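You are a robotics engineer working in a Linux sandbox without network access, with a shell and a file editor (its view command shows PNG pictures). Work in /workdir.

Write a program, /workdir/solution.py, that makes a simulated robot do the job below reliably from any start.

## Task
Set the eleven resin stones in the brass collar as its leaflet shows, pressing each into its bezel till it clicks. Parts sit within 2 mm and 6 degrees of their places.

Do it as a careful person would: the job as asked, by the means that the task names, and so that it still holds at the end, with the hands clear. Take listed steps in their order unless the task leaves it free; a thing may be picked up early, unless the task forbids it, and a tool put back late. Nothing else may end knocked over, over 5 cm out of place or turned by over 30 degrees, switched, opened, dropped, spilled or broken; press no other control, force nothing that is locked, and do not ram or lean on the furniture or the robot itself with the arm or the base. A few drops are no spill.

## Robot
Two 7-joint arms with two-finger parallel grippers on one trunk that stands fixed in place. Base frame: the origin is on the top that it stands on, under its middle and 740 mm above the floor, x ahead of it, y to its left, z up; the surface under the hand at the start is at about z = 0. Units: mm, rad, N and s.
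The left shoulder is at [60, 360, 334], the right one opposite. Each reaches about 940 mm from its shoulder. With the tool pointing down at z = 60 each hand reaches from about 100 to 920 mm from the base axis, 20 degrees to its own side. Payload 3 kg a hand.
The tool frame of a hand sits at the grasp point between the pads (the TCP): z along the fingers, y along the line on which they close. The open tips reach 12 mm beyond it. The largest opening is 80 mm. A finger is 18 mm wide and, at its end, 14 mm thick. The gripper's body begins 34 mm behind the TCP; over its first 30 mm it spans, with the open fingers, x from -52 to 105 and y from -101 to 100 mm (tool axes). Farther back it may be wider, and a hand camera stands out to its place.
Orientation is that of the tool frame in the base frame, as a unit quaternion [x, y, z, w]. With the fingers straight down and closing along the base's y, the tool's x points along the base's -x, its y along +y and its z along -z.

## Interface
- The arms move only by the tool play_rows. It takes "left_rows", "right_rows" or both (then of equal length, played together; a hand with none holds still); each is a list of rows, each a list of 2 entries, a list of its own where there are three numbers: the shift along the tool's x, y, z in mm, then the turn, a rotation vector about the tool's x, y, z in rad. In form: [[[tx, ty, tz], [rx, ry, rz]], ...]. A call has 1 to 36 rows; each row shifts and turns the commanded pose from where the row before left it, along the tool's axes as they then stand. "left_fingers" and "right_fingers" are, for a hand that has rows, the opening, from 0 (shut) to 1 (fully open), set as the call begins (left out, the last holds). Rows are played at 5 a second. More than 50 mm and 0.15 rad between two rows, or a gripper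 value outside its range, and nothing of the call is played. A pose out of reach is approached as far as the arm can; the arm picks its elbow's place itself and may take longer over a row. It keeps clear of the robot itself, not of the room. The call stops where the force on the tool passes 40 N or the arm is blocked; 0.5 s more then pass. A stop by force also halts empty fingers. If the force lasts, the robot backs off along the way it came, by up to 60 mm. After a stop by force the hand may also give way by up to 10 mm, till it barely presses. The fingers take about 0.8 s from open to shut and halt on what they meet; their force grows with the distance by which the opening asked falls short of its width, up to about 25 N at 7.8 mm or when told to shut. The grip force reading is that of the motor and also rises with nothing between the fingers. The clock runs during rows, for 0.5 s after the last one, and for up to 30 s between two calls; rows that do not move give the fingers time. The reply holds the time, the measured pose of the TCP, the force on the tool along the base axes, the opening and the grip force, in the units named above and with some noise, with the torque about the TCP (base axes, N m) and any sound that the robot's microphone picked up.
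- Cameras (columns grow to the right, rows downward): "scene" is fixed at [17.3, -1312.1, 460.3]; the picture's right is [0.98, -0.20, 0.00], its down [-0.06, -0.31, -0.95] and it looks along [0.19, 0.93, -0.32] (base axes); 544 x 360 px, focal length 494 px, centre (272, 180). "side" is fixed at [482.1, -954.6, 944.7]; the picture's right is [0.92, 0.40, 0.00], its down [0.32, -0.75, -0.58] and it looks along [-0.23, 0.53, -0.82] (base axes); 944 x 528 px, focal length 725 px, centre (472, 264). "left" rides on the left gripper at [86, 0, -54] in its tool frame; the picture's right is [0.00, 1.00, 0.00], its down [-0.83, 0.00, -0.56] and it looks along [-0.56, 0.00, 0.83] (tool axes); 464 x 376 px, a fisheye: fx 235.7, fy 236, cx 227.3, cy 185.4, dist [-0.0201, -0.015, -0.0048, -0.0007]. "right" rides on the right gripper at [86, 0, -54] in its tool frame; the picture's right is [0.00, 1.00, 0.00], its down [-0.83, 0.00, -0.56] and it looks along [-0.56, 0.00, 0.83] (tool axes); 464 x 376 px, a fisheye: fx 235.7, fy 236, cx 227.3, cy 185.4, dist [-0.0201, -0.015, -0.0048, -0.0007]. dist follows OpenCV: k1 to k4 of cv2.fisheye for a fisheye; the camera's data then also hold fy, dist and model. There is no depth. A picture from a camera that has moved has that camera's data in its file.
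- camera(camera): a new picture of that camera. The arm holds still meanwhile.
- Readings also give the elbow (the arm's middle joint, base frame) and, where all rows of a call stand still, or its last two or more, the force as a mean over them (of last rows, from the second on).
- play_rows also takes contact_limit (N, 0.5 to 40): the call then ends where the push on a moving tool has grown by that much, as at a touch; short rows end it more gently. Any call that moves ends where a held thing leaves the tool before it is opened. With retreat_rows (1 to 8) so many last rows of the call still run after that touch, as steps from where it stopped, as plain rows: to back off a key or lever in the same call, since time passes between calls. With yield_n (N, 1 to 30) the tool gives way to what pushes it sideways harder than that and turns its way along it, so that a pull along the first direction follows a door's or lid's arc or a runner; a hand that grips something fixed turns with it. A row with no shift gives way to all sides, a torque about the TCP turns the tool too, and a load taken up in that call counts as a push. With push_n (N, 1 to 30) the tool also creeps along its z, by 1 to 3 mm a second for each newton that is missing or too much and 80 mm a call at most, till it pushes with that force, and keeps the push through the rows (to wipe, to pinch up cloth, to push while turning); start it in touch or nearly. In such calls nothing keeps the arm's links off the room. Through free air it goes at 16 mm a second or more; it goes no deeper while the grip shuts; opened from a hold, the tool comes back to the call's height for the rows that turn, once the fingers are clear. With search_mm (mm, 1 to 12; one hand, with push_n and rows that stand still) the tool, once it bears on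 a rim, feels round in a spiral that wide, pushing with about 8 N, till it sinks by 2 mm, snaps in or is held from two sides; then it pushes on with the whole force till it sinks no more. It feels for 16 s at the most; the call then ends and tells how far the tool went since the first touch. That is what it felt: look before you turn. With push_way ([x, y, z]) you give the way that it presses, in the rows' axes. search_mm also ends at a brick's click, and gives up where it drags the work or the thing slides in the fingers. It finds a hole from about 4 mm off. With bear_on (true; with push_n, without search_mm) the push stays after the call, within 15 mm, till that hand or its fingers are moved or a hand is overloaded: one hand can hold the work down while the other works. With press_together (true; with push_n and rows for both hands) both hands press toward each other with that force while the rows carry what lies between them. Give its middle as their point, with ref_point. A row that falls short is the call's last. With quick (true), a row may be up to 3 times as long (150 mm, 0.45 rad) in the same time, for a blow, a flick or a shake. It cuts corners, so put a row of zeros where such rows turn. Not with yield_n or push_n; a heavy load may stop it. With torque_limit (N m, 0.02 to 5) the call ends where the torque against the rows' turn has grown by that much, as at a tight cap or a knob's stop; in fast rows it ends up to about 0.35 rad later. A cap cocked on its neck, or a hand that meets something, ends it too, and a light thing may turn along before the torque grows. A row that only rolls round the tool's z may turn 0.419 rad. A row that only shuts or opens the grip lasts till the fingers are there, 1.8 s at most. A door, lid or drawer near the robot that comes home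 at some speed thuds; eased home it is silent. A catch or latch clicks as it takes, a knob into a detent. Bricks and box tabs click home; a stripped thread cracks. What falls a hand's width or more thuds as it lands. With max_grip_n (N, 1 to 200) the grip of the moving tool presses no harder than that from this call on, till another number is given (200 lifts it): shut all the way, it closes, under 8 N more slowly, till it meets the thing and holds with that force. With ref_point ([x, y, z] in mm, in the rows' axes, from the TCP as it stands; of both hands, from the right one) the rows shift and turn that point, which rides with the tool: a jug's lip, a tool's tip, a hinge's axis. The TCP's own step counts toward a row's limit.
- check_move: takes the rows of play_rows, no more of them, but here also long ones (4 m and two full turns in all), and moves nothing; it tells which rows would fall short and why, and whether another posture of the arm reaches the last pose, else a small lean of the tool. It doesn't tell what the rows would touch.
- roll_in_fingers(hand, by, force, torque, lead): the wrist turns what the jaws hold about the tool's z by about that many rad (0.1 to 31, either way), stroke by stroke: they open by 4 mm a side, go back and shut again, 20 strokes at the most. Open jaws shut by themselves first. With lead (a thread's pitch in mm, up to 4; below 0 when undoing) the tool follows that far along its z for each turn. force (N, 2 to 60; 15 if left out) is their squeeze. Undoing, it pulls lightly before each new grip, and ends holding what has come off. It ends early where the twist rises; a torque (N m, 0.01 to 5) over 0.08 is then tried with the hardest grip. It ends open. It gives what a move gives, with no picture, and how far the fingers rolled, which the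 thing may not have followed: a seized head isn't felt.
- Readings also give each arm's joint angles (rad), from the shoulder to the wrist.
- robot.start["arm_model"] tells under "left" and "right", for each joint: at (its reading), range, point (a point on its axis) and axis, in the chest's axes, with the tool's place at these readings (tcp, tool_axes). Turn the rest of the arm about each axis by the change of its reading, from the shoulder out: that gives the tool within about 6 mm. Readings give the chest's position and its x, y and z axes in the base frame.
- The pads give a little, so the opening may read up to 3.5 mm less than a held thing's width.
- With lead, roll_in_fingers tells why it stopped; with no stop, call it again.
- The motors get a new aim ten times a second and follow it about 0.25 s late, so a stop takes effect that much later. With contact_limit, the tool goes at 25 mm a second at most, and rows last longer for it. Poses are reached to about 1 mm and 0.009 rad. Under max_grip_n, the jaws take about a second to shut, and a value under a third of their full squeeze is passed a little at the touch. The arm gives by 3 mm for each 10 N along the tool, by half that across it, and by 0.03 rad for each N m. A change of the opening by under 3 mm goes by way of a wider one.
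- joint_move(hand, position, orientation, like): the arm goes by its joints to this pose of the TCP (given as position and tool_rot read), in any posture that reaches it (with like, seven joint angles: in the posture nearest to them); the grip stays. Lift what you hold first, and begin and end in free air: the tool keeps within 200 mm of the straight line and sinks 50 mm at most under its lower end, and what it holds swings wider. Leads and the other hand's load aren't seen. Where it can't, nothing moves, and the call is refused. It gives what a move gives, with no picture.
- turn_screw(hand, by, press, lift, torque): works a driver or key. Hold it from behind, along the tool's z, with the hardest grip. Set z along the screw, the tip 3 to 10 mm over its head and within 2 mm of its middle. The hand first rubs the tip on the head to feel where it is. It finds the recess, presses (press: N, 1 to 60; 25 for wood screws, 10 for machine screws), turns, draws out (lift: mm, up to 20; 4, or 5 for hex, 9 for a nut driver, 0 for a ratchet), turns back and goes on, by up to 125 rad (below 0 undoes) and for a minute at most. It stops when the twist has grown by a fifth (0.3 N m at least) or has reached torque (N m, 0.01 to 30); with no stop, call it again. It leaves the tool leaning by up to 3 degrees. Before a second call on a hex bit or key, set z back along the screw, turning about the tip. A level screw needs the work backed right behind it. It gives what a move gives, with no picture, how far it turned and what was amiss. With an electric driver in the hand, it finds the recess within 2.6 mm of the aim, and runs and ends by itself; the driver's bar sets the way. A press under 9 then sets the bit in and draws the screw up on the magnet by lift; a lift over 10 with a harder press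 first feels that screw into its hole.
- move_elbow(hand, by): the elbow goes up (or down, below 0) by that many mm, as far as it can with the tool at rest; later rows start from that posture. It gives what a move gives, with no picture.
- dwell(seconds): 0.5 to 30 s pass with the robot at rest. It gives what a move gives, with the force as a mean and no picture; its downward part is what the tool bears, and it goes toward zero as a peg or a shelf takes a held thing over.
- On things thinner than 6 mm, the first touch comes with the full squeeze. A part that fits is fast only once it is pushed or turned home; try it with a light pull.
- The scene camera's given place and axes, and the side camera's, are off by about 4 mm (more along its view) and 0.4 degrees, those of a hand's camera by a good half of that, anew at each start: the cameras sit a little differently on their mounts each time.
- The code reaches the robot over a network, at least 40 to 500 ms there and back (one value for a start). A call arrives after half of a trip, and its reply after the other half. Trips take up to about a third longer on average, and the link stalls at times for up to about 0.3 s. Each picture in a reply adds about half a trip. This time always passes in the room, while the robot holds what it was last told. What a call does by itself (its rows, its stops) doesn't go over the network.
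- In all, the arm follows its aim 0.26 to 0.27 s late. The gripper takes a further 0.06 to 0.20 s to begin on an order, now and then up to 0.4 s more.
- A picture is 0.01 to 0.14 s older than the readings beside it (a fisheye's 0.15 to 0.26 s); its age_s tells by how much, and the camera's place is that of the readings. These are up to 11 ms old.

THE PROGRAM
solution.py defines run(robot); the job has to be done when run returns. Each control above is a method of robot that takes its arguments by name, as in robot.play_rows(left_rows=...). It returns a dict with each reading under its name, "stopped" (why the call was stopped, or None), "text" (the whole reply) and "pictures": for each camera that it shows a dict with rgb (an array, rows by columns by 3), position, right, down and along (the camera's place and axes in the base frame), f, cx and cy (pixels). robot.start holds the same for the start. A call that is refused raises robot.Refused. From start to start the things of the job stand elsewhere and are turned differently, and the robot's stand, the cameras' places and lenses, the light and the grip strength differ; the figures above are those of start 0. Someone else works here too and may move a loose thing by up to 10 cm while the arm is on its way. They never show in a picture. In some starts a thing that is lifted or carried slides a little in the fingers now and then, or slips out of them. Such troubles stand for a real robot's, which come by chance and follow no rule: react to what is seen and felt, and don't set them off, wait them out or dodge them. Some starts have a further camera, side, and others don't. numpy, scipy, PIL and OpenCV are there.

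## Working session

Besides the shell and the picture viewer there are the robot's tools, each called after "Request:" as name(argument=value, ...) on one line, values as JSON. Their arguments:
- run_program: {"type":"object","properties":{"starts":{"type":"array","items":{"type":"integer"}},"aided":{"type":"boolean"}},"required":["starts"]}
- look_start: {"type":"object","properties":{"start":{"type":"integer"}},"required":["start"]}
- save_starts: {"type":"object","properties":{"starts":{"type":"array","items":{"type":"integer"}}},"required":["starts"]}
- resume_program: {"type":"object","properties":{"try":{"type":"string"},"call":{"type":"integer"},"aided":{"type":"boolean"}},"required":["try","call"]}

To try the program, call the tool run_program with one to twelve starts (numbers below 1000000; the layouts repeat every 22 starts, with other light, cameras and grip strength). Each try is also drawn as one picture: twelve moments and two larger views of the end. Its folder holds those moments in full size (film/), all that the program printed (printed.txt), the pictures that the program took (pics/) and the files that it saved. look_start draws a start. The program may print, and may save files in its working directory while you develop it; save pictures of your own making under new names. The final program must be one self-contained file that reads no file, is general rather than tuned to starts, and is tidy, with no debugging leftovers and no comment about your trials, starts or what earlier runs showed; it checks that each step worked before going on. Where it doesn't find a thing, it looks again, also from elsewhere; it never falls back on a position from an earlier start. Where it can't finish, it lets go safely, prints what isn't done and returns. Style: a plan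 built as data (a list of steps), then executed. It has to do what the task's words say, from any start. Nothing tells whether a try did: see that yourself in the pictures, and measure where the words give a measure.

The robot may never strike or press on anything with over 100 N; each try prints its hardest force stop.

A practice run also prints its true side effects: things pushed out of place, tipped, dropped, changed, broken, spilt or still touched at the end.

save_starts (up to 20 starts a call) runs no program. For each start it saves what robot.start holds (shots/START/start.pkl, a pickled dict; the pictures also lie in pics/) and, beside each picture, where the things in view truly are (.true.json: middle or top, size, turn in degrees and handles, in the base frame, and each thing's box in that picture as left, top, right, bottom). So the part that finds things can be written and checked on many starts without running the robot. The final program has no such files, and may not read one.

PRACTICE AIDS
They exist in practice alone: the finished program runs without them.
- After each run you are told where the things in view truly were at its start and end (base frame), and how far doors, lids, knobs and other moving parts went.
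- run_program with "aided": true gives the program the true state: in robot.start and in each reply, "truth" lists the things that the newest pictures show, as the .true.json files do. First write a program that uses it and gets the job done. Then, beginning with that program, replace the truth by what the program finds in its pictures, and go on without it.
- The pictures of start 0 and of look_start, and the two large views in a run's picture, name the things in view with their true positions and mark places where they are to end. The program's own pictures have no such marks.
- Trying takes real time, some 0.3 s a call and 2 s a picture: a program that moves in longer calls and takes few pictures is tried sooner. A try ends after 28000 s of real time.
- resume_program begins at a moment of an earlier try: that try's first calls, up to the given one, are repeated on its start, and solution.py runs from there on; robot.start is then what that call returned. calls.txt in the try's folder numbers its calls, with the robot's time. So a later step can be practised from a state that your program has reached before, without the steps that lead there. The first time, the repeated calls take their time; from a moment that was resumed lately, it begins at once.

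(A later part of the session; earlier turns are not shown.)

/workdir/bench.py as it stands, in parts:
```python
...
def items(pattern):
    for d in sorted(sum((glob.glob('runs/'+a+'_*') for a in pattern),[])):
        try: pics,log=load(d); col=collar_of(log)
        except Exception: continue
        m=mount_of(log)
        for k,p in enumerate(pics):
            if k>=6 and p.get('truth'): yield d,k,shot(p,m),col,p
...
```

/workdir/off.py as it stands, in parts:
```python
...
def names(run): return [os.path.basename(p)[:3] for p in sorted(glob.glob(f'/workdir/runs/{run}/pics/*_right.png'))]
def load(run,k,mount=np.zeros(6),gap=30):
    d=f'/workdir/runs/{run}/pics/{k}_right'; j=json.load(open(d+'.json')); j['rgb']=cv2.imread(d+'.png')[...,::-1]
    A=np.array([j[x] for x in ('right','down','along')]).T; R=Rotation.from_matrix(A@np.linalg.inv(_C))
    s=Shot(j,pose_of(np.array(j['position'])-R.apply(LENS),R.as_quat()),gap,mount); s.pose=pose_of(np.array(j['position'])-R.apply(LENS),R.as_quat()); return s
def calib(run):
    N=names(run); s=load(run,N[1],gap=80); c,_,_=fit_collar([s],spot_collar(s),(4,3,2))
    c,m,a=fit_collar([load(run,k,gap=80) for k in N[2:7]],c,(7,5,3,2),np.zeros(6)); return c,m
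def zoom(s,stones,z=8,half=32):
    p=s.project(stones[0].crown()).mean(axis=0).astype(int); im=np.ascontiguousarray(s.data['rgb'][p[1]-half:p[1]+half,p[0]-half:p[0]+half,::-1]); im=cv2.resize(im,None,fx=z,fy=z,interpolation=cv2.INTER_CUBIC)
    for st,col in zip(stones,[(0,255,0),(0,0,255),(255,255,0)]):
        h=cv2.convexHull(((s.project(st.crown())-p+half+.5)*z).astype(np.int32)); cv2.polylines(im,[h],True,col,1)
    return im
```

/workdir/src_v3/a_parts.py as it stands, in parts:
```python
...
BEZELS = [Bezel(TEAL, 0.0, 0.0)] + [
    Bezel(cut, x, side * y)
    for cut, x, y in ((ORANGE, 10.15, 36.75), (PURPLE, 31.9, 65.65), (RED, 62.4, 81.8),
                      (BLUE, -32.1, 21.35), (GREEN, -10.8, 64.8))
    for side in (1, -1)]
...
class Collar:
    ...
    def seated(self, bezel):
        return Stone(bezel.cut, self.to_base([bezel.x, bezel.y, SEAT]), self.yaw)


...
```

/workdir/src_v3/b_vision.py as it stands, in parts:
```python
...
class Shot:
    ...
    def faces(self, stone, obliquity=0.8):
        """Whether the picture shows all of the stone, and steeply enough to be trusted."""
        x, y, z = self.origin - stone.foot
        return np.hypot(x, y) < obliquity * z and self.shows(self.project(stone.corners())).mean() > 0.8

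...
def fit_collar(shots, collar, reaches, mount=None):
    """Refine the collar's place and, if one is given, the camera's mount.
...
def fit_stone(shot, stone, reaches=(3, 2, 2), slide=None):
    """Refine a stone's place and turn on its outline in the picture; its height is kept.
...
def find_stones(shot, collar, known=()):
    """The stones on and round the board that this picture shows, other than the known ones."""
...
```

Request:
run_program(starts=[422,423,424,425,426,427,428,429,430,431,432,433])

```text
start 422: the program ran to its end; ended at 909 s after 561 calls; force stops 0; side effects: none; picture: runs/056_start422/film.png
truly, at the start (base frame, mm): oval teal stone middle [414.0, -412.0, 6.0], turned -43.0 degrees; square orange stone middle [194.0, -132.0, 6.0], turned -57.0 degrees; square orange stone middle [309.0, -355.0, 6.0], turned -142.0 degrees; oval purple stone middle [400.0, -340.0, 6.0], turned -28.0 degrees; oval purple stone middle [110.0, -81.0, 6.0], turned -165.0 degrees; round red stone middle [162.0, -257.0, 6.0], turned -108.0 degrees; round red stone middle [252.0, -50.0, 6.0], turned -58.0 degrees; round blue stone middle [314.0, 0.0, 6.0], turned -88.0 degrees; round blue stone middle [285.0, -403.0, 6.0], turned -95.0 degrees; six-sided green stone middle [357.0, -5.0, 6.0], turned -99.0 degrees; six-sided green stone middle [394.0, 75.0, 6.0], turned -23.0 degrees; collar leaflet middle [587.0, -249.0, 133.0], turned -89.0 degrees; clasp tin middle [290.0, -585.0, 9.0], turned -90.0 degrees; teal bead vial middle [230.0, -585.0, 23.0], turned -90.0 degrees; purple bead vial middle [290.0, -645.0, 23.0], turned -90.0 degrees; white elastic reel middle [230.0, -645.0, 15.0], turned -90.0 degrees
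truly, at the end (base frame, mm): oval teal stone middle [300.0, -188.0, 30.0], turned 89.0 degrees; square orange stone middle [311.0, -152.0, 29.0], turned -2.0 degrees; square orange stone middle [310.0, -225.0, 29.0], turned -91.0 degrees; oval purple stone middle [331.0, -254.0, 30.0], turned -91.0 degrees; oval purple stone middle [333.0, -123.0, 30.0], turned -91.0 degrees; round red stone middle [361.0, -271.0, 30.0], turned -140.0 degrees; round red stone middle [364.0, -108.0, 30.0], turned -173.0 degrees; round blue stone middle [269.0, -166.0, 30.0], turned -125.0 degrees; round blue stone middle [268.0, -209.0, 30.0], turned -53.0 degrees; six-sided green stone middle [289.0, -253.0, 29.0], turned -90.0 degrees; six-sided green stone middle [291.0, -123.0, 29.0], turned -32.0 degrees; collar leaflet middle [587.0, -249.0, 133.0], turned -89.0 degrees; brass collar middle [357.0, -189.0, 23.0], turned -91.0 degrees; loom leaflet middle [614.0, 405.0, 133.0], turned -90.0 degrees; blue thread spool middle [475.0, 290.0, 18.0], turned -90.0 degrees; clasp tin middle [290.0, -585.0, 9.0], turned -90.0 degrees
lay out the green stones: stopped in row 24 (right hand): the held thing left the tool; the commanded pose is now the measured one
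All eleven stones are set.

start 423: the program ran to its end; ended at 1050 s after 655 calls; force stops 0; side effects: none; picture: runs/056_start423/film.png
truly, at the start (base frame, mm): oval teal stone middle [429.0, -580.0, 6.0], turned -32.0 degrees; square orange stone middle [293.0, -195.0, 6.0], turned -72.0 degrees; square orange stone middle [218.0, -504.0, 6.0], turned -154.0 degrees; oval purple stone middle [376.0, -543.0, 6.0], turned -37.0 degrees; oval purple stone middle [161.0, -197.0, 6.0], turned -129.0 degrees; round red stone middle [192.0, -596.0, 6.0], turned -106.0 degrees; round red stone middle [328.0, -229.0, 6.0], turned -98.0 degrees; round blue stone middle [156.0, -248.0, 6.0], turned -98.0 degrees; round blue stone middle [302.0, -605.0, 6.0], turned -117.0 degrees; six-sided green stone middle [407.0, -187.0, 6.0], turned -53.0 degrees; six-sided green stone middle [368.0, -246.0, 6.0], turned -26.0 degrees; collar leaflet middle [597.0, -374.0, 133.0], turned -87.0 degrees; brass collar middle [358.0, -390.0, 23.0], turned -90.0 degrees; blue thread spool middle [475.0, 90.0, 18.0], turned -90.0 degrees; warp roller middle [373.0, 10.0, 12.0], turned -90.0 degrees; loom leaflet middle [614.0, 205.0, 133.0], turned -90.0 degrees
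truly, at the end (base frame, mm): oval teal stone middle [301.0, -389.0, 30.0], turned 90.0 degrees; square orange stone middle [312.0, -352.0, 29.0], turned -90.0 degrees; square orange stone middle [311.0, -426.0, 29.0], turned 180.0 degrees; oval purple stone middle [333.0, -455.0, 30.0], turned -89.0 degrees; oval purple stone middle [333.0, -323.0, 30.0], turned -90.0 degrees; round red stone middle [364.0, -471.0, 30.0], turned -44.0 degrees; round red stone middle [364.0, -307.0, 30.0], turned -128.0 degrees; round blue stone middle [269.0, -410.0, 30.0], turned -171.0 degrees; round blue stone middle [269.0, -368.0, 30.0], turned -70.0 degrees; six-sided green stone middle [291.0, -324.0, 29.0], turned -90.0 degrees; six-sided green stone middle [291.0, -454.0, 29.0], turned -90.0 degrees; brass collar middle [358.0, -389.0, 23.0], turned -90.0 degrees; collar leaflet middle [597.0, -374.0, 133.0], turned -87.0 degrees; loom leaflet middle [614.0, 205.0, 133.0], turned -90.0 degrees; comb bar middle [365.0, -50.0, 10.0], turned -90.0 degrees; white bead pot middle [475.0, 263.0, 16.0], turned -90.0 degrees
set the right orange stone: the orange stone slipped out of the fingers
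set the left green stone: stopped in row 2 (right hand): the held thing left the tool; the commanded pose is now the measured one
All eleven stones are set.

start 424: the program ran to its end; ended at 772 s after 507 calls; force stops 0; side effects: none; picture: runs/056_start424/film.png
truly, at the start (base frame, mm): oval teal stone middle [362.0, -638.0, 6.0], turned -40.0 degrees; square orange stone middle [147.0, -230.0, 6.0], turned -84.0 degrees; square orange stone middle [309.0, -591.0, 6.0], turned -143.0 degrees; oval purple stone middle [334.0, -541.0, 6.0], turned -53.0 degrees; oval purple stone middle [248.0, -216.0, 6.0], turned -170.0 degrees; round red stone middle [205.0, -519.0, 6.0], turned -114.0 degrees; round red stone middle [402.0, -192.0, 6.0], turned -74.0 degrees; round blue stone middle [180.0, -349.0, 6.0], turned -100.0 degrees; round blue stone middle [179.0, -578.0, 6.0], turned -110.0 degrees; six-sided green stone middle [354.0, -236.0, 6.0], turned -63.0 degrees; six-sided green stone middle [290.0, -163.0, 6.0], turned -51.0 degrees; vial stopper middle [95.0, -814.0, 9.0], turned 90.0 degrees; orange bead vial middle [170.0, -785.0, 23.0], turned -90.0 degrees; green bead vial middle [170.0, -845.0, 23.0], turned -90.0 degrees; vial stopper middle [95.0, -870.0, 9.0], turned 90.0 degrees; teal bead vial middle [230.0, -785.0, 23.0], turned -90.0 degrees
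truly, at the end (base frame, mm): oval teal stone middle [301.0, -391.0, 30.0], turned -90.0 degrees; square orange stone middle [310.0, -354.0, 29.0], turned -180.0 degrees; square orange stone middle [311.0, -428.0, 29.0], turned -179.0 degrees; oval purple stone middle [334.0, -456.0, 30.0], turned -90.0 degrees; oval purple stone middle [332.0, -325.0, 30.0], turned 90.0 degrees; round red stone middle [364.0, -472.0, 30.0], turned -125.0 degrees; round red stone middle [362.0, -309.0, 30.0], turned -101.0 degrees; round blue stone middle [269.0, -413.0, 30.0], turned 98.0 degrees; round blue stone middle [268.0, -370.0, 30.0], turned -47.0 degrees; six-sided green stone middle [291.0, -456.0, 29.0], turned 150.0 degrees; six-sided green stone middle [289.0, -326.0, 29.0], turned -150.0 degrees; brass collar middle [358.0, -390.0, 23.0], turned -89.0 degrees; collar leaflet middle [591.0, -424.0, 133.0], turned -92.0 degrees; loom leaflet middle [614.0, 205.0, 133.0], turned -90.0 degrees; comb bar middle [365.0, -50.0, 10.0], turned -90.0 degrees; white bead pot middle [475.0, 263.0, 16.0], turned -90.0 degrees
All eleven stones are set.

start 425: the program ran to its end; ended at 752 s after 502 calls; force stops 0; side effects: none; picture: runs/056_start425/film.png
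truly, at the start (base frame, mm): oval teal stone middle [415.0, -643.0, 6.0], turned -43.0 degrees; square orange stone middle [135.0, -258.0, 6.0], turned -39.0 degrees; square orange stone middle [173.0, -549.0, 6.0], turned -137.0 degrees; oval purple stone middle [362.0, -595.0, 6.0], turned -31.0 degrees; oval purple stone middle [200.0, -201.0, 6.0], turned -148.0 degrees; round red stone middle [254.0, -524.0, 6.0], turned -120.0 degrees; round red stone middle [242.0, -205.0, 6.0], turned -126.0 degrees; round blue stone middle [216.0, -257.0, 6.0], turned -80.0 degrees; round blue stone middle [215.0, -602.0, 6.0], turned -126.0 degrees; six-sided green stone middle [371.0, -210.0, 6.0], turned -92.0 degrees; six-sided green stone middle [423.0, -211.0, 6.0], turned -17.0 degrees; vial stopper middle [95.0, -814.0, 9.0], turned 90.0 degrees; orange bead vial middle [170.0, -785.0, 23.0], turned -90.0 degrees; green bead vial middle [170.0, -845.0, 23.0], turned -90.0 degrees; vial stopper middle [95.0, -870.0, 9.0], turned 90.0 degrees; teal bead vial middle [230.0, -785.0, 23.0], turned -90.0 degrees
truly, at the end (base frame, mm): oval teal stone middle [301.0, -388.0, 30.0], turned -90.0 degrees; square orange stone middle [312.0, -352.0, 29.0], turned -90.0 degrees; square orange stone middle [311.0, -425.0, 29.0], turned 180.0 degrees; oval purple stone middle [333.0, -454.0, 30.0], turned 89.0 degrees; oval purple stone middle [334.0, -323.0, 30.0], turned 91.0 degrees; round red stone middle [363.0, -471.0, 30.0], turned -29.0 degrees; round red stone middle [364.0, -307.0, 30.0], turned -174.0 degrees; round blue stone middle [269.0, -367.0, 30.0], turned -79.0 degrees; round blue stone middle [269.0, -410.0, 30.0], turned -74.0 degrees; six-sided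 green stone middle [291.0, -324.0, 29.0], turned -151.0 degrees; six-sided green stone middle [290.0, -453.0, 29.0], turned 30.0 degrees; brass collar middle [358.0, -389.0, 23.0], turned -90.0 degrees; collar leaflet middle [599.0, -368.0, 133.0], turned -92.0 degrees; loom leaflet middle [614.0, 205.0, 133.0], turned -90.0 degrees; comb bar middle [365.0, -50.0, 10.0], turned -90.0 degrees; white bead pot middle [475.0, 263.0, 16.0], turned -90.0 degrees
All eleven stones are set.

start 426: the program ran to its end; ended at 1080 s after 666 calls; force stops 0; side effects: none; picture: runs/056_start426/film.png
truly, at the start (base frame, mm): oval teal stone middle [277.0, -625.0, 6.0], turned -56.0 degrees; square orange stone middle [148.0, -276.0, 6.0], turned -76.0 degrees; square orange stone middle [310.0, -580.0, 6.0], turned -109.0 degrees; oval purple stone middle [278.0, -538.0, 6.0], turned -12.0 degrees; oval purple stone middle [364.0, -245.0, 6.0], turned -114.0 degrees; round red stone middle [214.0, -462.0, 6.0], turned -93.0 degrees; round red stone middle [321.0, -235.0, 6.0], turned -106.0 degrees; round blue stone middle [185.0, -333.0, 6.0], turned -86.0 degrees; round blue stone middle [186.0, -575.0, 6.0], turned -80.0 degrees; six-sided green stone middle [394.0, -180.0, 6.0], turned -42.0 degrees; six-sided green stone middle [180.0, -193.0, 6.0], turned -52.0 degrees; brass collar middle [358.0, -390.0, 23.0], turned -90.0 degrees; blue thread spool middle [475.0, 90.0, 18.0], turned -90.0 degrees; loom leaflet middle [614.0, 205.0, 133.0], turned -90.0 degrees; collar leaflet middle [589.0, -404.0, 133.0], turned -88.0 degrees; red bead pot middle [475.0, 147.0, 16.0], turned -90.0 degrees
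truly, at the end (base frame, mm): oval teal stone middle [301.0, -392.0, 30.0], turned -89.0 degrees; square orange stone middle [311.0, -355.0, 29.0], turned -90.0 degrees; square orange stone middle [311.0, -428.0, 29.0], turned -178.0 degrees; oval purple stone middle [332.0, -326.0, 30.0], turned 92.0 degrees; oval purple stone middle [334.0, -457.0, 30.0], turned -89.0 degrees; round red stone middle [364.0, -473.0, 30.0], turned -120.0 degrees; round red stone middle [362.0, -309.0, 30.0], turned -180.0 degrees; round blue stone middle [269.0, -371.0, 30.0], turned -102.0 degrees; round blue stone middle [269.0, -413.0, 30.0], turned -30.0 degrees; six-sided green stone middle [289.0, -327.0, 29.0], turned -149.0 degrees; six-sided green stone middle [291.0, -457.0, 29.0], turned -90.0 degrees; brass collar middle [358.0, -391.0, 23.0], turned -89.0 degrees; collar leaflet middle [589.0, -404.0, 133.0], turned -88.0 degrees; loom leaflet middle [614.0, 205.0, 133.0], turned -90.0 degrees; comb bar middle [365.0, -50.0, 10.0], turned -90.0 degrees; white bead pot middle [475.0, 263.0, 16.0], turned -90.0 degrees
set the left green stone: stopped in row 8 (right hand): the held thing left the tool; the commanded pose is now the measured one
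set the left green stone: the green stone slipped out of the fingers
All eleven stones are set.

start 427: the program ran to its end; ended at 854 s after 552 calls; force stops 0; side effects: none; picture: runs/056_start427/film.png
truly, at the start (base frame, mm): oval teal stone middle [162.0, -613.0, 6.0], turned 15.0 degrees; square orange stone middle [180.0, -284.0, 6.0], turned -88.0 degrees; square orange stone middle [177.0, -541.0, 6.0], turned -145.0 degrees; oval purple stone middle [357.0, -580.0, 6.0], turned -66.0 degrees; oval purple stone middle [168.0, -203.0, 6.0], turned -114.0 degrees; round red stone middle [311.0, -558.0, 6.0], turned -58.0 degrees; round red stone middle [228.0, -137.0, 6.0], turned -112.0 degrees; round blue stone middle [216.0, -326.0, 6.0], turned -59.0 degrees; round blue stone middle [284.0, -645.0, 6.0], turned -112.0 degrees; six-sided green stone middle [369.0, -223.0, 6.0], turned -85.0 degrees; six-sided green stone middle [394.0, -178.0, 6.0], turned -66.0 degrees; vial stopper middle [95.0, -814.0, 9.0], turned 90.0 degrees; orange bead vial middle [170.0, -785.0, 23.0], turned -90.0 degrees; green bead vial middle [170.0, -845.0, 23.0], turned -90.0 degrees; vial stopper middle [95.0, -870.0, 9.0], turned 90.0 degrees; loom leaflet middle [614.0, 205.0, 133.0], turned -90.0 degrees
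truly, at the end (base frame, mm): oval teal stone middle [301.0, -388.0, 30.0], turned 89.0 degrees; square orange stone middle [311.0, -352.0, 29.0], turned -91.0 degrees; square orange stone middle [311.0, -425.0, 29.0], turned 179.0 degrees; oval purple stone middle [332.0, -454.0, 30.0], turned -92.0 degrees; oval purple stone middle [334.0, -323.0, 30.0], turned -89.0 degrees; round red stone middle [363.0, -471.0, 30.0], turned -50.0 degrees; round red stone middle [364.0, -307.0, 30.0], turned 158.0 degrees; round blue stone middle [269.0, -367.0, 30.0], turned -135.0 degrees; round blue stone middle [269.0, -409.0, 30.0], turned -171.0 degrees; six-sided green stone middle [290.0, -453.0, 29.0], turned -91.0 degrees; six-sided green stone middle [291.0, -323.0, 29.0], turned -150.0 degrees; brass collar middle [358.0, -389.0, 23.0], turned -91.0 degrees; collar leaflet middle [590.0, -374.0, 133.0], turned -87.0 degrees; loom leaflet middle [614.0, 205.0, 133.0], turned -90.0 degrees; comb bar middle [365.0, -50.0, 10.0], turned -90.0 degrees; white bead pot middle [475.0, 263.0, 16.0], turned -90.0 degrees
set the left purple stone: the left purple stone does not go into its bezel
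All eleven stones are set.

start 428: the program ran to its end; ended at 655 s after 459 calls; force stops 0; side effects: none; picture: runs/056_start428/film.png
truly, at the start (base frame, mm): oval teal stone middle [349.0, -643.0, 6.0], turned -56.0 degrees; square orange stone middle [225.0, -207.0, 6.0], turned -73.0 degrees; square orange stone middle [176.0, -531.0, 6.0], turned -138.0 degrees; oval purple stone middle [350.0, -527.0, 6.0], turned -41.0 degrees; oval purple stone middle [154.0, -223.0, 6.0], turned -141.0 degrees; round red stone middle [310.0, -550.0, 6.0], turned -93.0 degrees; round red stone middle [360.0, -185.0, 6.0], turned -91.0 degrees; round blue stone middle [344.0, -224.0, 6.0], turned -128.0 degrees; round blue stone middle [300.0, -612.0, 6.0], turned -124.0 degrees; six-sided green stone middle [422.0, -208.0, 6.0], turned -65.0 degrees; six-sided green stone middle [296.0, -146.0, 6.0], turned -34.0 degrees; brass collar middle [358.0, -390.0, 23.0], turned -90.0 degrees; comb bar middle [365.0, -50.0, 10.0], turned -90.0 degrees; blue thread spool middle [475.0, 90.0, 18.0], turned -90.0 degrees; warp roller middle [373.0, 10.0, 12.0], turned -90.0 degrees; collar leaflet middle [592.0, -439.0, 133.0], turned -89.0 degrees
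truly, at the end (base frame, mm): oval teal stone middle [300.0, -392.0, 30.0], turned -90.0 degrees; square orange stone middle [310.0, -355.0, 29.0], turned -89.0 degrees; square orange stone middle [311.0, -428.0, 29.0], turned -179.0 degrees; oval purple stone middle [333.0, -457.0, 30.0], turned -88.0 degrees; oval purple stone middle [331.0, -325.0, 30.0], turned 92.0 degrees; round red stone middle [364.0, -472.0, 30.0], turned -95.0 degrees; round red stone middle [361.0, -309.0, 30.0], turned -126.0 degrees; round blue stone middle [268.0, -371.0, 30.0], turned -149.0 degrees; round blue stone middle [269.0, -414.0, 30.0], turned -88.0 degrees; six-sided green stone middle [291.0, -457.0, 29.0], turned -29.0 degrees; six-sided green stone middle [288.0, -327.0, 29.0], turned -150.0 degrees; brass collar middle [357.0, -391.0, 23.0], turned -89.0 degrees; collar leaflet middle [592.0, -439.0, 133.0], turned -89.0 degrees; loom leaflet middle [614.0, 205.0, 133.0], turned -90.0 degrees; comb bar middle [365.0, -50.0, 10.0], turned -90.0 degrees; white bead pot middle [475.0, 263.0, 16.0], turned -90.0 degrees
lay out the purple stones: the fingers shut to 0 mm on the purple stone
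All eleven stones are set.

start 429: the program ran to its end; ended at 774 s after 500 calls; force stops 0; side effects: none; picture: runs/056_start429/film.png
truly, at the start (base frame, mm): oval teal stone middle [336.0, -634.0, 6.0], turned -40.0 degrees; square orange stone middle [298.0, -160.0, 6.0], turned -37.0 degrees; square orange stone middle [308.0, -546.0, 6.0], turned -94.0 degrees; oval purple stone middle [265.0, -569.0, 6.0], turned -66.0 degrees; oval purple stone middle [288.0, -218.0, 6.0], turned -125.0 degrees; round red stone middle [209.0, -528.0, 6.0], turned -96.0 degrees; round red stone middle [411.0, -148.0, 6.0], turned -105.0 degrees; round blue stone middle [340.0, -209.0, 6.0], turned -65.0 degrees; round blue stone middle [136.0, -546.0, 6.0], turned -81.0 degrees; six-sided green stone middle [413.0, -192.0, 6.0], turned -71.0 degrees; six-sided green stone middle [160.0, -215.0, 6.0], turned -52.0 degrees; brass collar middle [358.0, -390.0, 23.0], turned -90.0 degrees; blue thread spool middle [475.0, 90.0, 18.0], turned -90.0 degrees; comb bar middle [365.0, -50.0, 10.0], turned -90.0 degrees; collar leaflet middle [592.0, -382.0, 133.0], turned -89.0 degrees; warp roller middle [373.0, 10.0, 12.0], turned -90.0 degrees
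truly, at the end (base frame, mm): oval teal stone middle [301.0, -390.0, 30.0], turned -90.0 degrees; square orange stone middle [311.0, -353.0, 29.0], turned -91.0 degrees; square orange stone middle [311.0, -426.0, 29.0], turned -180.0 degrees; oval purple stone middle [333.0, -455.0, 30.0], turned -90.0 degrees; oval purple stone middle [333.0, -324.0, 30.0], turned -91.0 degrees; round red stone middle [363.0, -472.0, 30.0], turned -107.0 degrees; round red stone middle [364.0, -308.0, 30.0], turned 141.0 degrees; round blue stone middle [269.0, -368.0, 30.0], turned -91.0 degrees; round blue stone middle [269.0, -411.0, 30.0], turned -22.0 degrees; six-sided green stone middle [291.0, -325.0, 29.0], turned -90.0 degrees; six-sided green stone middle [290.0, -454.0, 29.0], turned -90.0 degrees; brass collar middle [358.0, -390.0, 23.0], turned -90.0 degrees; collar leaflet middle [592.0, -382.0, 133.0], turned -89.0 degrees; loom leaflet middle [614.0, 205.0, 133.0], turned -90.0 degrees; comb bar middle [365.0, -50.0, 10.0], turned -90.0 degrees; white bead pot middle [475.0, 263.0, 16.0], turned -90.0 degrees
set the middle teal stone: stopped in row 18 (right hand): the held thing left the tool; the commanded pose is now the measured one
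All eleven stones are set.

start 430: the program ran to its end; ended at 846 s after 571 calls; force stops 0; side effects: none; picture: runs/056_start430/film.png
truly, at the start (base frame, mm): oval teal stone middle [178.0, -612.0, 6.0], turned -9.0 degrees; square orange stone middle [177.0, -351.0, 6.0], turned -55.0 degrees; square orange stone middle [216.0, -497.0, 6.0], turned -163.0 degrees; oval purple stone middle [348.0, -559.0, 6.0], turned -60.0 degrees; oval purple stone middle [116.0, -207.0, 6.0], turned -154.0 degrees; round red stone middle [159.0, -537.0, 6.0], turned -73.0 degrees; round red stone middle [470.0, -174.0, 6.0], turned -110.0 degrees; round blue stone middle [319.0, -204.0, 6.0], turned -87.0 degrees; round blue stone middle [305.0, -657.0, 6.0], turned -100.0 degrees; six-sided green stone middle [363.0, -240.0, 6.0], turned -76.0 degrees; six-sided green stone middle [278.0, -172.0, 6.0], turned -18.0 degrees; vial stopper middle [95.0, -814.0, 9.0], turned 90.0 degrees; orange bead vial middle [170.0, -785.0, 23.0], turned -90.0 degrees; loom leaflet middle [614.0, 205.0, 133.0], turned -90.0 degrees; green bead vial middle [170.0, -845.0, 23.0], turned -90.0 degrees; vial stopper middle [95.0, -870.0, 9.0], turned 90.0 degrees
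truly, at the end (base frame, mm): oval teal stone middle [301.0, -390.0, 30.0], turned 90.0 degrees; square orange stone middle [311.0, -353.0, 29.0], turned -89.0 degrees; square orange stone middle [312.0, -426.0, 29.0], turned -180.0 degrees; oval purple stone middle [333.0, -324.0, 30.0], turned -90.0 degrees; oval purple stone middle [334.0, -455.0, 30.0], turned 89.0 degrees; round red stone middle [364.0, -471.0, 30.0], turned -56.0 degrees; round red stone middle [363.0, -308.0, 30.0], turned -112.0 degrees; round blue stone middle [269.0, -369.0, 30.0], turned -115.0 degrees; round blue stone middle [269.0, -411.0, 30.0], turned -157.0 degrees; six-sided green stone middle [291.0, -455.0, 29.0], turned -150.0 degrees; six-sided green stone middle [290.0, -325.0, 29.0], turned -90.0 degrees; brass collar middle [358.0, -389.0, 23.0], turned -90.0 degrees; collar leaflet middle [604.0, -365.0, 133.0], turned -89.0 degrees; loom leaflet middle [614.0, 205.0, 133.0], turned -90.0 degrees; comb bar middle [365.0, -50.0, 10.0], turned -90.0 degrees; white bead pot middle [475.0, 263.0, 16.0], turned -90.0 degrees
set the left purple stone: stopped in row 16 (right hand): the held thing left the tool; the commanded pose is now the measured one
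All eleven stones are set.

start 431: the program ran to its end; ended at 966 s after 567 calls; force stops 0; side effects: none; picture: runs/056_start431/film.png
truly, at the start (base frame, mm): oval teal stone middle [309.0, -614.0, 6.0], turned -46.0 degrees; square orange stone middle [286.0, -188.0, 6.0], turned -80.0 degrees; square orange stone middle [177.0, -517.0, 6.0], turned -124.0 degrees; oval purple stone middle [403.0, -579.0, 6.0], turned -73.0 degrees; oval purple stone middle [293.0, -115.0, 6.0], turned -149.0 degrees; round red stone middle [148.0, -433.0, 6.0], turned -95.0 degrees; round red stone middle [243.0, -165.0, 6.0], turned -69.0 degrees; round blue stone middle [322.0, -235.0, 6.0], turned -123.0 degrees; round blue stone middle [251.0, -623.0, 6.0], turned -103.0 degrees; six-sided green stone middle [374.0, -225.0, 6.0], turned -88.0 degrees; six-sided green stone middle [172.0, -227.0, 6.0], turned -19.0 degrees; vial stopper middle [95.0, -814.0, 9.0], turned 90.0 degrees; orange bead vial middle [170.0, -785.0, 23.0], turned -90.0 degrees; vial stopper middle [95.0, -870.0, 9.0], turned 90.0 degrees; green bead vial middle [170.0, -845.0, 23.0], turned -90.0 degrees; teal bead vial middle [230.0, -785.0, 23.0], turned -90.0 degrees
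truly, at the end (base frame, mm): oval teal stone middle [301.0, -391.0, 30.0], turned -90.0 degrees; square orange stone middle [310.0, -354.0, 29.0], turned -89.0 degrees; square orange stone middle [311.0, -428.0, 29.0], turned -179.0 degrees; oval purple stone middle [333.0, -457.0, 30.0], turned -89.0 degrees; oval purple stone middle [332.0, -325.0, 30.0], turned 90.0 degrees; round red stone middle [364.0, -472.0, 30.0], turned -93.0 degrees; round red stone middle [362.0, -309.0, 30.0], turned -122.0 degrees; round blue stone middle [268.0, -370.0, 30.0], turned 174.0 degrees; round blue stone middle [269.0, -413.0, 30.0], turned -52.0 degrees; six-sided green stone middle [289.0, -327.0, 29.0], turned -150.0 degrees; six-sided green stone middle [291.0, -456.0, 29.0], turned -29.0 degrees; brass collar middle [357.0, -391.0, 23.0], turned -89.0 degrees; collar leaflet middle [600.0, -352.0, 133.0], turned -93.0 degrees; loom leaflet middle [614.0, 205.0, 133.0], turned -90.0 degrees; comb bar middle [365.0, -50.0, 10.0], turned -90.0 degrees; white bead pot middle [475.0, 263.0, 16.0], turned -90.0 degrees
set the right green stone: stopped in row 13 (right hand): the held thing left the tool; the commanded pose is now the measured one
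All eleven stones are set.

start 432: the program ran to its end; ended at 914 s after 497 calls; force stops 0; side effects: none; picture: runs/056_start432/film.png
truly, at the start (base frame, mm): oval teal stone middle [313.0, -642.0, 6.0], turned -4.0 degrees; square orange stone middle [156.0, -206.0, 6.0], turned -92.0 degrees; square orange stone middle [283.0, -575.0, 6.0], turned -114.0 degrees; oval purple stone middle [352.0, -556.0, 6.0], turned -59.0 degrees; oval purple stone middle [215.0, -177.0, 6.0], turned -135.0 degrees; round red stone middle [221.0, -485.0, 6.0], turned -75.0 degrees; round red stone middle [429.0, -132.0, 6.0], turned -96.0 degrees; round blue stone middle [275.0, -201.0, 6.0], turned -99.0 degrees; round blue stone middle [248.0, -645.0, 6.0], turned -75.0 degrees; six-sided green stone middle [422.0, -194.0, 6.0], turned -101.0 degrees; six-sided green stone middle [178.0, -247.0, 6.0], turned -79.0 degrees; brass collar middle [358.0, -390.0, 23.0], turned -90.0 degrees; collar leaflet middle [603.0, -412.0, 133.0], turned -92.0 degrees; comb bar middle [365.0, -50.0, 10.0], turned -90.0 degrees; warp roller middle [373.0, 10.0, 12.0], turned -90.0 degrees; blue thread spool middle [475.0, 90.0, 18.0], turned -90.0 degrees
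truly, at the end (base frame, mm): oval teal stone middle [302.0, -390.0, 30.0], turned 91.0 degrees; square orange stone middle [312.0, -354.0, 29.0], turned 90.0 degrees; square orange stone middle [312.0, -427.0, 29.0], turned 180.0 degrees; oval purple stone middle [334.0, -456.0, 30.0], turned -90.0 degrees; oval purple stone middle [334.0, -325.0, 30.0], turned 95.0 degrees; round red stone middle [364.0, -472.0, 30.0], turned -108.0 degrees; round red stone middle [364.0, -309.0, 30.0], turned 155.0 degrees; round blue stone middle [270.0, -369.0, 30.0], turned -134.0 degrees; round blue stone middle [270.0, -412.0, 30.0], turned 5.0 degrees; six-sided green stone middle [291.0, -326.0, 29.0], turned -150.0 degrees; six-sided green stone middle [291.0, -455.0, 29.0], turned 30.0 degrees; brass collar middle [359.0, -390.0, 23.0], turned -90.0 degrees; collar leaflet middle [603.0, -412.0, 133.0], turned -92.0 degrees; loom leaflet middle [614.0, 205.0, 133.0], turned -90.0 degrees; comb bar middle [365.0, -50.0, 10.0], turned -90.0 degrees; white bead pot middle [475.0, 263.0, 16.0], turned -90.0 degrees
All eleven stones are set.

start 433: the program ran to its end; ended at 809 s after 563 calls; force stops 0; side effects: none; picture: runs/056_start433/film.png
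truly, at the start (base frame, mm): oval teal stone middle [162.0, -603.0, 6.0], turned -42.0 degrees; square orange stone middle [141.0, -225.0, 6.0], turned -45.0 degrees; square orange stone middle [301.0, -570.0, 6.0], turned -142.0 degrees; oval purple stone middle [363.0, -560.0, 6.0], turned -35.0 degrees; oval purple stone middle [197.0, -177.0, 6.0], turned -129.0 degrees; round red stone middle [221.0, -521.0, 6.0], turned -127.0 degrees; round red stone middle [257.0, -187.0, 6.0], turned -71.0 degrees; round blue stone middle [167.0, -337.0, 6.0], turned -88.0 degrees; round blue stone middle [270.0, -624.0, 6.0], turned -117.0 degrees; six-sided green stone middle [395.0, -252.0, 6.0], turned -90.0 degrees; six-sided green stone middle [352.0, -206.0, 6.0], turned -19.0 degrees; vial stopper middle [95.0, -814.0, 9.0], turned 90.0 degrees; orange bead vial middle [170.0, -785.0, 23.0], turned -90.0 degrees; green bead vial middle [170.0, -845.0, 23.0], turned -90.0 degrees; vial stopper middle [95.0, -870.0, 9.0], turned 90.0 degrees; teal bead vial middle [230.0, -785.0, 23.0], turned -90.0 degrees
truly, at the end (base frame, mm): oval teal stone middle [301.0, -390.0, 30.0], turned 91.0 degrees; square orange stone middle [311.0, -353.0, 29.0], turned -90.0 degrees; square orange stone middle [312.0, -427.0, 29.0], turned -179.0 degrees; oval purple stone middle [333.0, -324.0, 30.0], turned -89.0 degrees; oval purple stone middle [334.0, -455.0, 30.0], turned -89.0 degrees; round red stone middle [364.0, -471.0, 30.0], turned -168.0 degrees; round red stone middle [363.0, -308.0, 30.0], turned -123.0 degrees; round blue stone middle [269.0, -369.0, 30.0], turned -78.0 degrees; round blue stone middle [269.0, -411.0, 30.0], turned -65.0 degrees; six-sided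 green stone middle [291.0, -455.0, 29.0], turned -150.0 degrees; six-sided green stone middle [290.0, -325.0, 29.0], turned -89.0 degrees; brass collar middle [358.0, -389.0, 23.0], turned -90.0 degrees; collar leaflet middle [583.0, -419.0, 133.0], turned -89.0 degrees; loom leaflet middle [614.0, 205.0, 133.0], turned -90.0 degrees; comb bar middle [365.0, -50.0, 10.0], turned -90.0 degrees; white bead pot middle [475.0, 263.0, 16.0], turned -90.0 degrees
All eleven stones are set.
```

```bash
cd /workdir; cat off.py; ls runs/056_start432/pics | grep png | tr '\n' ' '; grep -c dwell runs/056_start432/calls.txt; grep -n "dwell" runs/056_start432/calls.txt; cat cp.py
```

```text
"""offline access to a final run's pictures"""
import json,glob,sys,os
for f in 'a_parts b_vision c_plan'.split(): exec(open(f'/workdir/src/{f}.py').read())
np.set_printoptions(suppress=True,precision=1,linewidth=200)
_C=np.array([[0,1,0],[-0.83,0,-0.56],[-0.56,0,0.83]]).T
def names(run): return [os.path.basename(p)[:3] for p in sorted(glob.glob(f'/workdir/runs/{run}/pics/*_right.png'))]
def load(run,k,mount=np.zeros(6),gap=30):
    d=f'/workdir/runs/{run}/pics/{k}_right'; j=json.load(open(d+'.json')); j['rgb']=cv2.imread(d+'.png')[...,::-1]
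    A=np.array([j[x] for x in ('right','down','along')]).T; R=Rotation.from_matrix(A@np.linalg.inv(_C))
    s=Shot(j,pose_of(np.array(j['position'])-R.apply(LENS),R.as_quat()),gap,mount); s.pose=pose_of(np.array(j['position'])-R.apply(LENS),R.as_quat()); return s
def calib(run):
    N=names(run); s=load(run,N[1],gap=80); c,_,_=fit_collar([s],spot_collar(s),(4,3,2))
    c,m,a=fit_collar([load(run,k,gap=80) for k in N[2:7]],c,(7,5,3,2),np.zeros(6)); return c,m
def zoom(s,stones,z=8,half=32):
    p=s.project(stones[0].crown()).mean(axis=0).astype(int); im=np.ascontiguousarray(s.data['rgb'][p[1]-half:p[1]+half,p[0]-half:p[0]+half,::-1]); im=cv2.resize(im,None,fx=z,fy=z,interpolation=cv2.INTER_CUBIC)
    for st,col in zip(stones,[(0,255,0),(0,0,255),(255,255,0)]):
        h=cv2.convexHull(((s.project(st.crown())-p+half+.5)*z).astype(np.int32)); cv2.polylines(im,[h],True,col,1)
    return im
000_left.png 000_right.png 000_scene.png 000_side.png 007_right.png 021_right.png 026_right.png 031_right.png 036_right.png 041_right.png 046_right.png 051_right.png 056_right.png 061_right.png 067_right.png 082_right.png 088_right.png 093_right.png 110_right.png 115_right.png 119_right.png 131_right.png 140_right.png 145_right.png 149_right.png 164_right.png 175_right.png 179_right.png 193_right.png 208_right.png 212_right.png 223_right.png 234_right.png 238_right.png 242_right.png 256_right.png 269_right.png 274_right.png 278_right.png 291_right.png 303_right.png 308_right.png 312_right.png 322_right.png 335_right.png 339_right.png 351_right.png 362_right.png 366_right.png 377_right.png 388_right.png 392_right.png 403_right.png 412_right.png 416_right.png 428_right.png 441_right.png 446_right.png 458_right.png 472_right.png 548_right.png 0
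import sys,json,glob
exec(open('src/a_parts.py').read())
d=glob.glob('runs/'+sys.argv[1]+'*')[0]
np.set_printoptions(suppress=True,precision=1)
C=np.array([[0,1,0],[-0.83,0,-0.56],[-0.56,0,0.83]]).T
for k in sys.argv[2:]:
    j=json.load(open(f'{d}/pics/{k}_right.json'))
    A=np.array([j[x] for x in ('right','down','along')]).T
    R=Rotation.from_matrix(A@np.linalg.inv(C))
    p=pose_of(np.array(j['position'])-R.apply(LENS),R.as_quat()); print(k,p.round(1).tolist())
```

View /workdir/runs/056_start432/film.png

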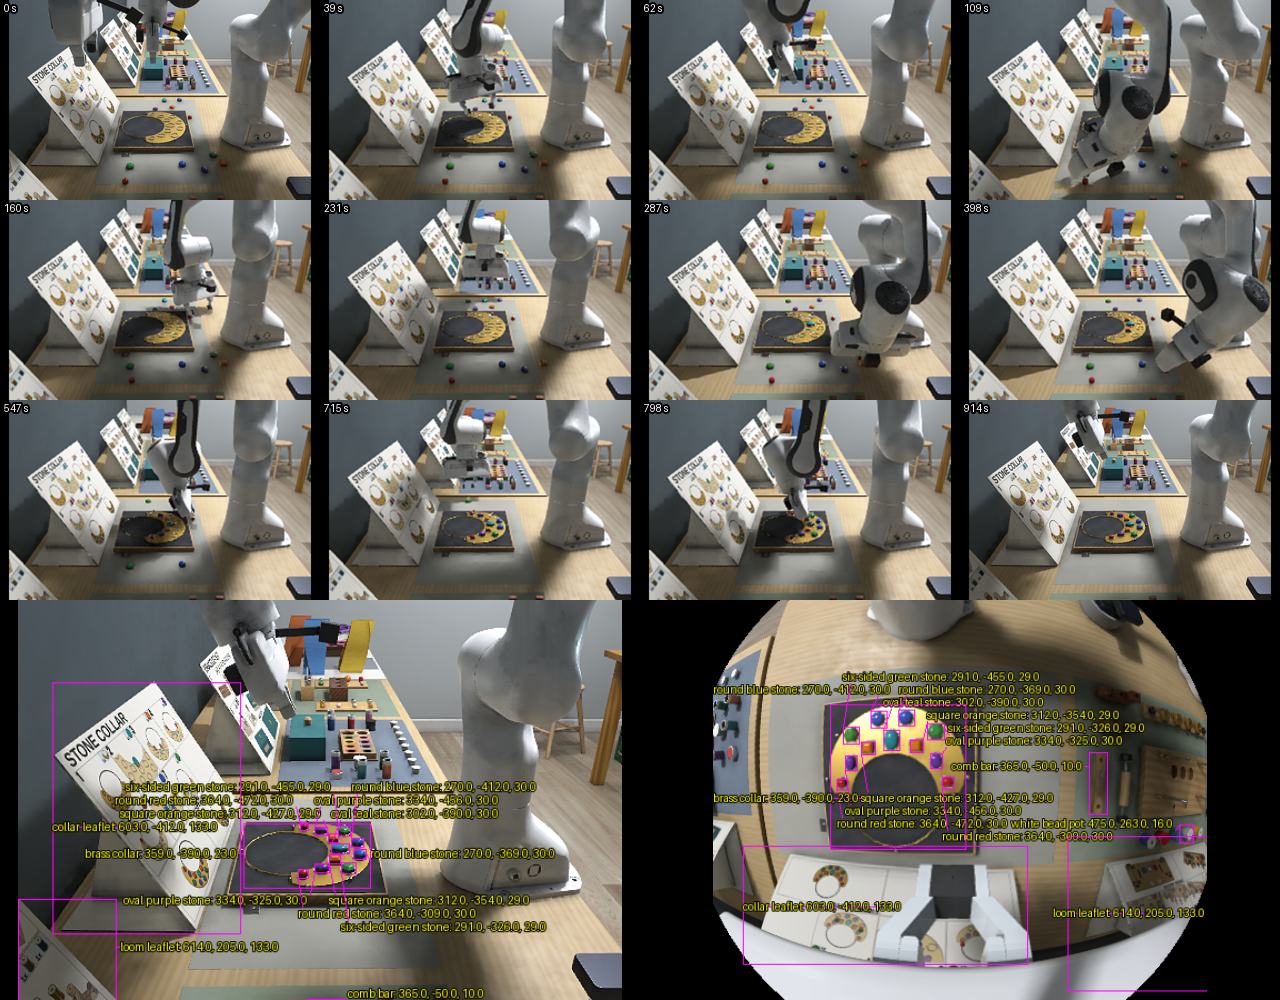

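```bash
cd /workdir; cat > t5.py <<'E'
from off import *
run='056_start432'; c,m=calib(run); print(c,m)
b=BEZELS[3]; T=[]
for k in names(run)[30:]:
    s=load(run,k,m,22); c2,_,a=fit_collar([s],c,(4,2,2)); t=c2.seated(b)
    if not s.faces(t) or int(k)<262: continue
    f=fit_stone(s,t,(4,3,2,2)); print(k,s.pose,round(a),round(c2.yaw,2),f.foot-t.foot,round(f.yaw-t.yaw,1),round(f.match,2)); T.append(zoom(s,[t,f],6))
for k in ('234','238','242'):
    s=load(run,k,m,22); S=[q for q in find_stones(s,c) if q.cut.name=='purple']; print(k,s.pose,[(q.foot[:2],round(q.yaw,1),round(fit_stone(s,q,(4,3,2,2)).yaw,1),round(q.match,2)) for q in S])
cv2.imwrite('v/a.png',np.hstack(T[:4]))
E
python t5.py; python cp.py 056_start432 256; sed -n 243,270p runs/056_start432/calls.txt | tr '\n' ';'
```

```text
Collar(origin=array([ 301.2, -391.6,    0. ]), yaw=np.float64(0.03007855937441742)) [ 0.6  0.4  0.6 -0.1  0.2 -0. ]
269 [ 389.2 -326.    77.6    0.5   24.8   -0.2] 236 0.49 [-0.2 -0.3  0. ] 3.3 1.0
322 [ 363.3 -313.    51.7   -9.6   24.7   -0. ] 163 0.67 [-0.1 -0.5  0. ] 1.8 1.0
335 [ 418.5 -321.1   76.8   -9.3   24.4   -0. ] 152 0.21 [-0.5 -0.4  0. ] 2.0 1.0
412 [ 325.3 -424.3   77.6   -9.5   24.6   -0.2] 249 1.12 [-0.3 -0.4  0. ] 15.1 0.9
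441 [ 338.8 -358.8   77.7  -29.4   24.7   -0.1] 199 1.07 [ 0.  -0.1  0. ] 5.5 0.92
548 [ 367.1 -393.9  109.3    0.    24.8   -0.1] 216 0.11 [-0.  -0.1  0. ] 10.1 0.98
234 [ 312.4 -487.8   76.8  -89.4   24.6   -0.1] []
238 [ 192.6 -156.7   70.9  133.7   34.7    0.1] [(array([ 215.4, -178.9]), np.float64(134.8), np.float64(135.1), np.float64(0.98))]
242 [ 182.7 -133.6   77.   126.    25.1   -0.2] [(array([ 215.1, -178.7]), np.float64(130.9), np.float64(131.0), np.float64(0.98))]
256 [333.5, -327.8, 53.3, 0.6, 34.9, 0.0]
243 458.3 s play_rows;244 460.4 s play_rows;245 462.0 s play_rows;246 462.7 s check_move;247 465.4 s play_rows;248 466.8 s play_rows;249 468.0 s play_rows;250 468.4 s camera;251 470.1 s play_rows;252 471.4 s play_rows;253 472.8 s play_rows;254 475.5 s play_rows;255 477.6 s play_rows;256 479.3 s play_rows;257 481.7 s play_rows;258 483.3 s play_rows;259 483.9 s check_move;260 485.8 s play_rows;261 487.0 s play_rows;262 487.4 s camera;263 488.6 s check_move;264 492.1 s play_rows;265 493.3 s play_rows;266 493.8 s camera;267 495.1 s check_move;268 498.7 s play_rows;269 499.8 s play_rows;270 500.3 s camera;
```

View /workdir/v/a.png

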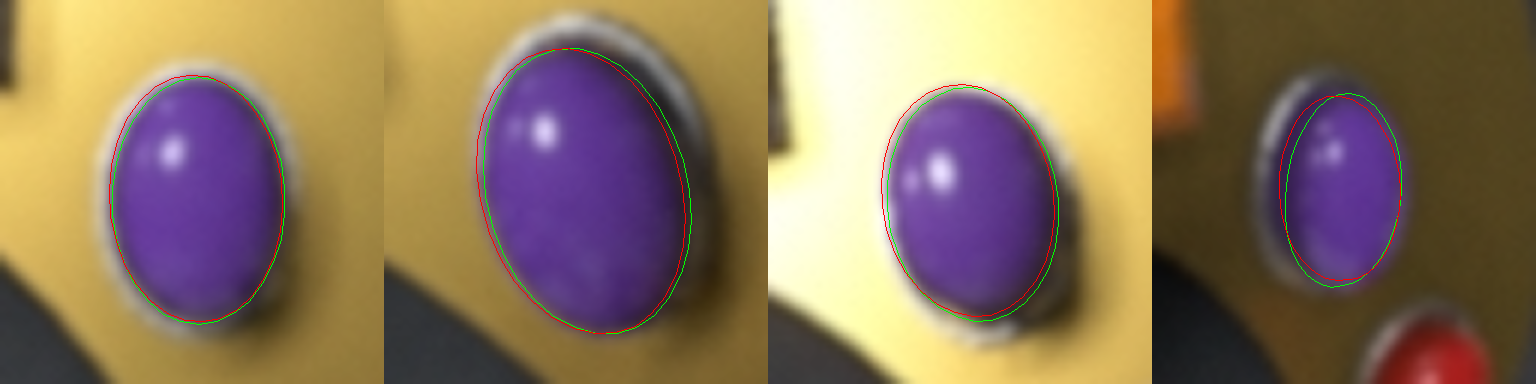

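```bash
cd /workdir; cat > t6.py <<'E'
from off import *
run='056_start432'; c,m=calib(run); T=[]
for k in ('238','242'):
    s=load(run,k,m,26); q=[q for q in find_stones(s,c) if q.cut.name=='purple'][0]; f=fit_stone(s,q,(4,3,2,2)); T.append(zoom(s,[replace(f,yaw=135.),f],10)); T.append(zoom(s,[f],10)*0+cv2.resize(s.data['rgb'][...,::-1],(640,640)))
cv2.imwrite('v/a.png',np.hstack(T[::2]+T[3:]))
E
python t6.py; python - <<'E'
import glob,re,numpy as np
A={'above':[], 'seated':[]}
for f in glob.glob('/workdir/runs/0[2-5]*/log.txt'):
    for l in open(f):
        m=re.match(r'(above|seated) (purple|teal) .*minus truth \[.*\] (-?[\d.]+) ([\d.]+)',l)
        if m: A[m.group(1)].append((m.group(2)=='purple',float(m.group(3))))
for k,v in A.items():
    v=np.array(v)
    if len(v):
        for p in (0,1): x=v[v[:,0]==p,1]; print(k,p,len(x),x.std().round(2),np.percentile(np.abs(x),[50,90,100]))
E
```

```text
above 0 49 0.76 [0.49  1.174 2.13 ]
above 1 89 0.86 [0.64  1.534 2.08 ]
seated 0 42 0.77 [0.455 1.477 1.95 ]
seated 1 75 0.72 [0.69  1.552 2.03 ]
```

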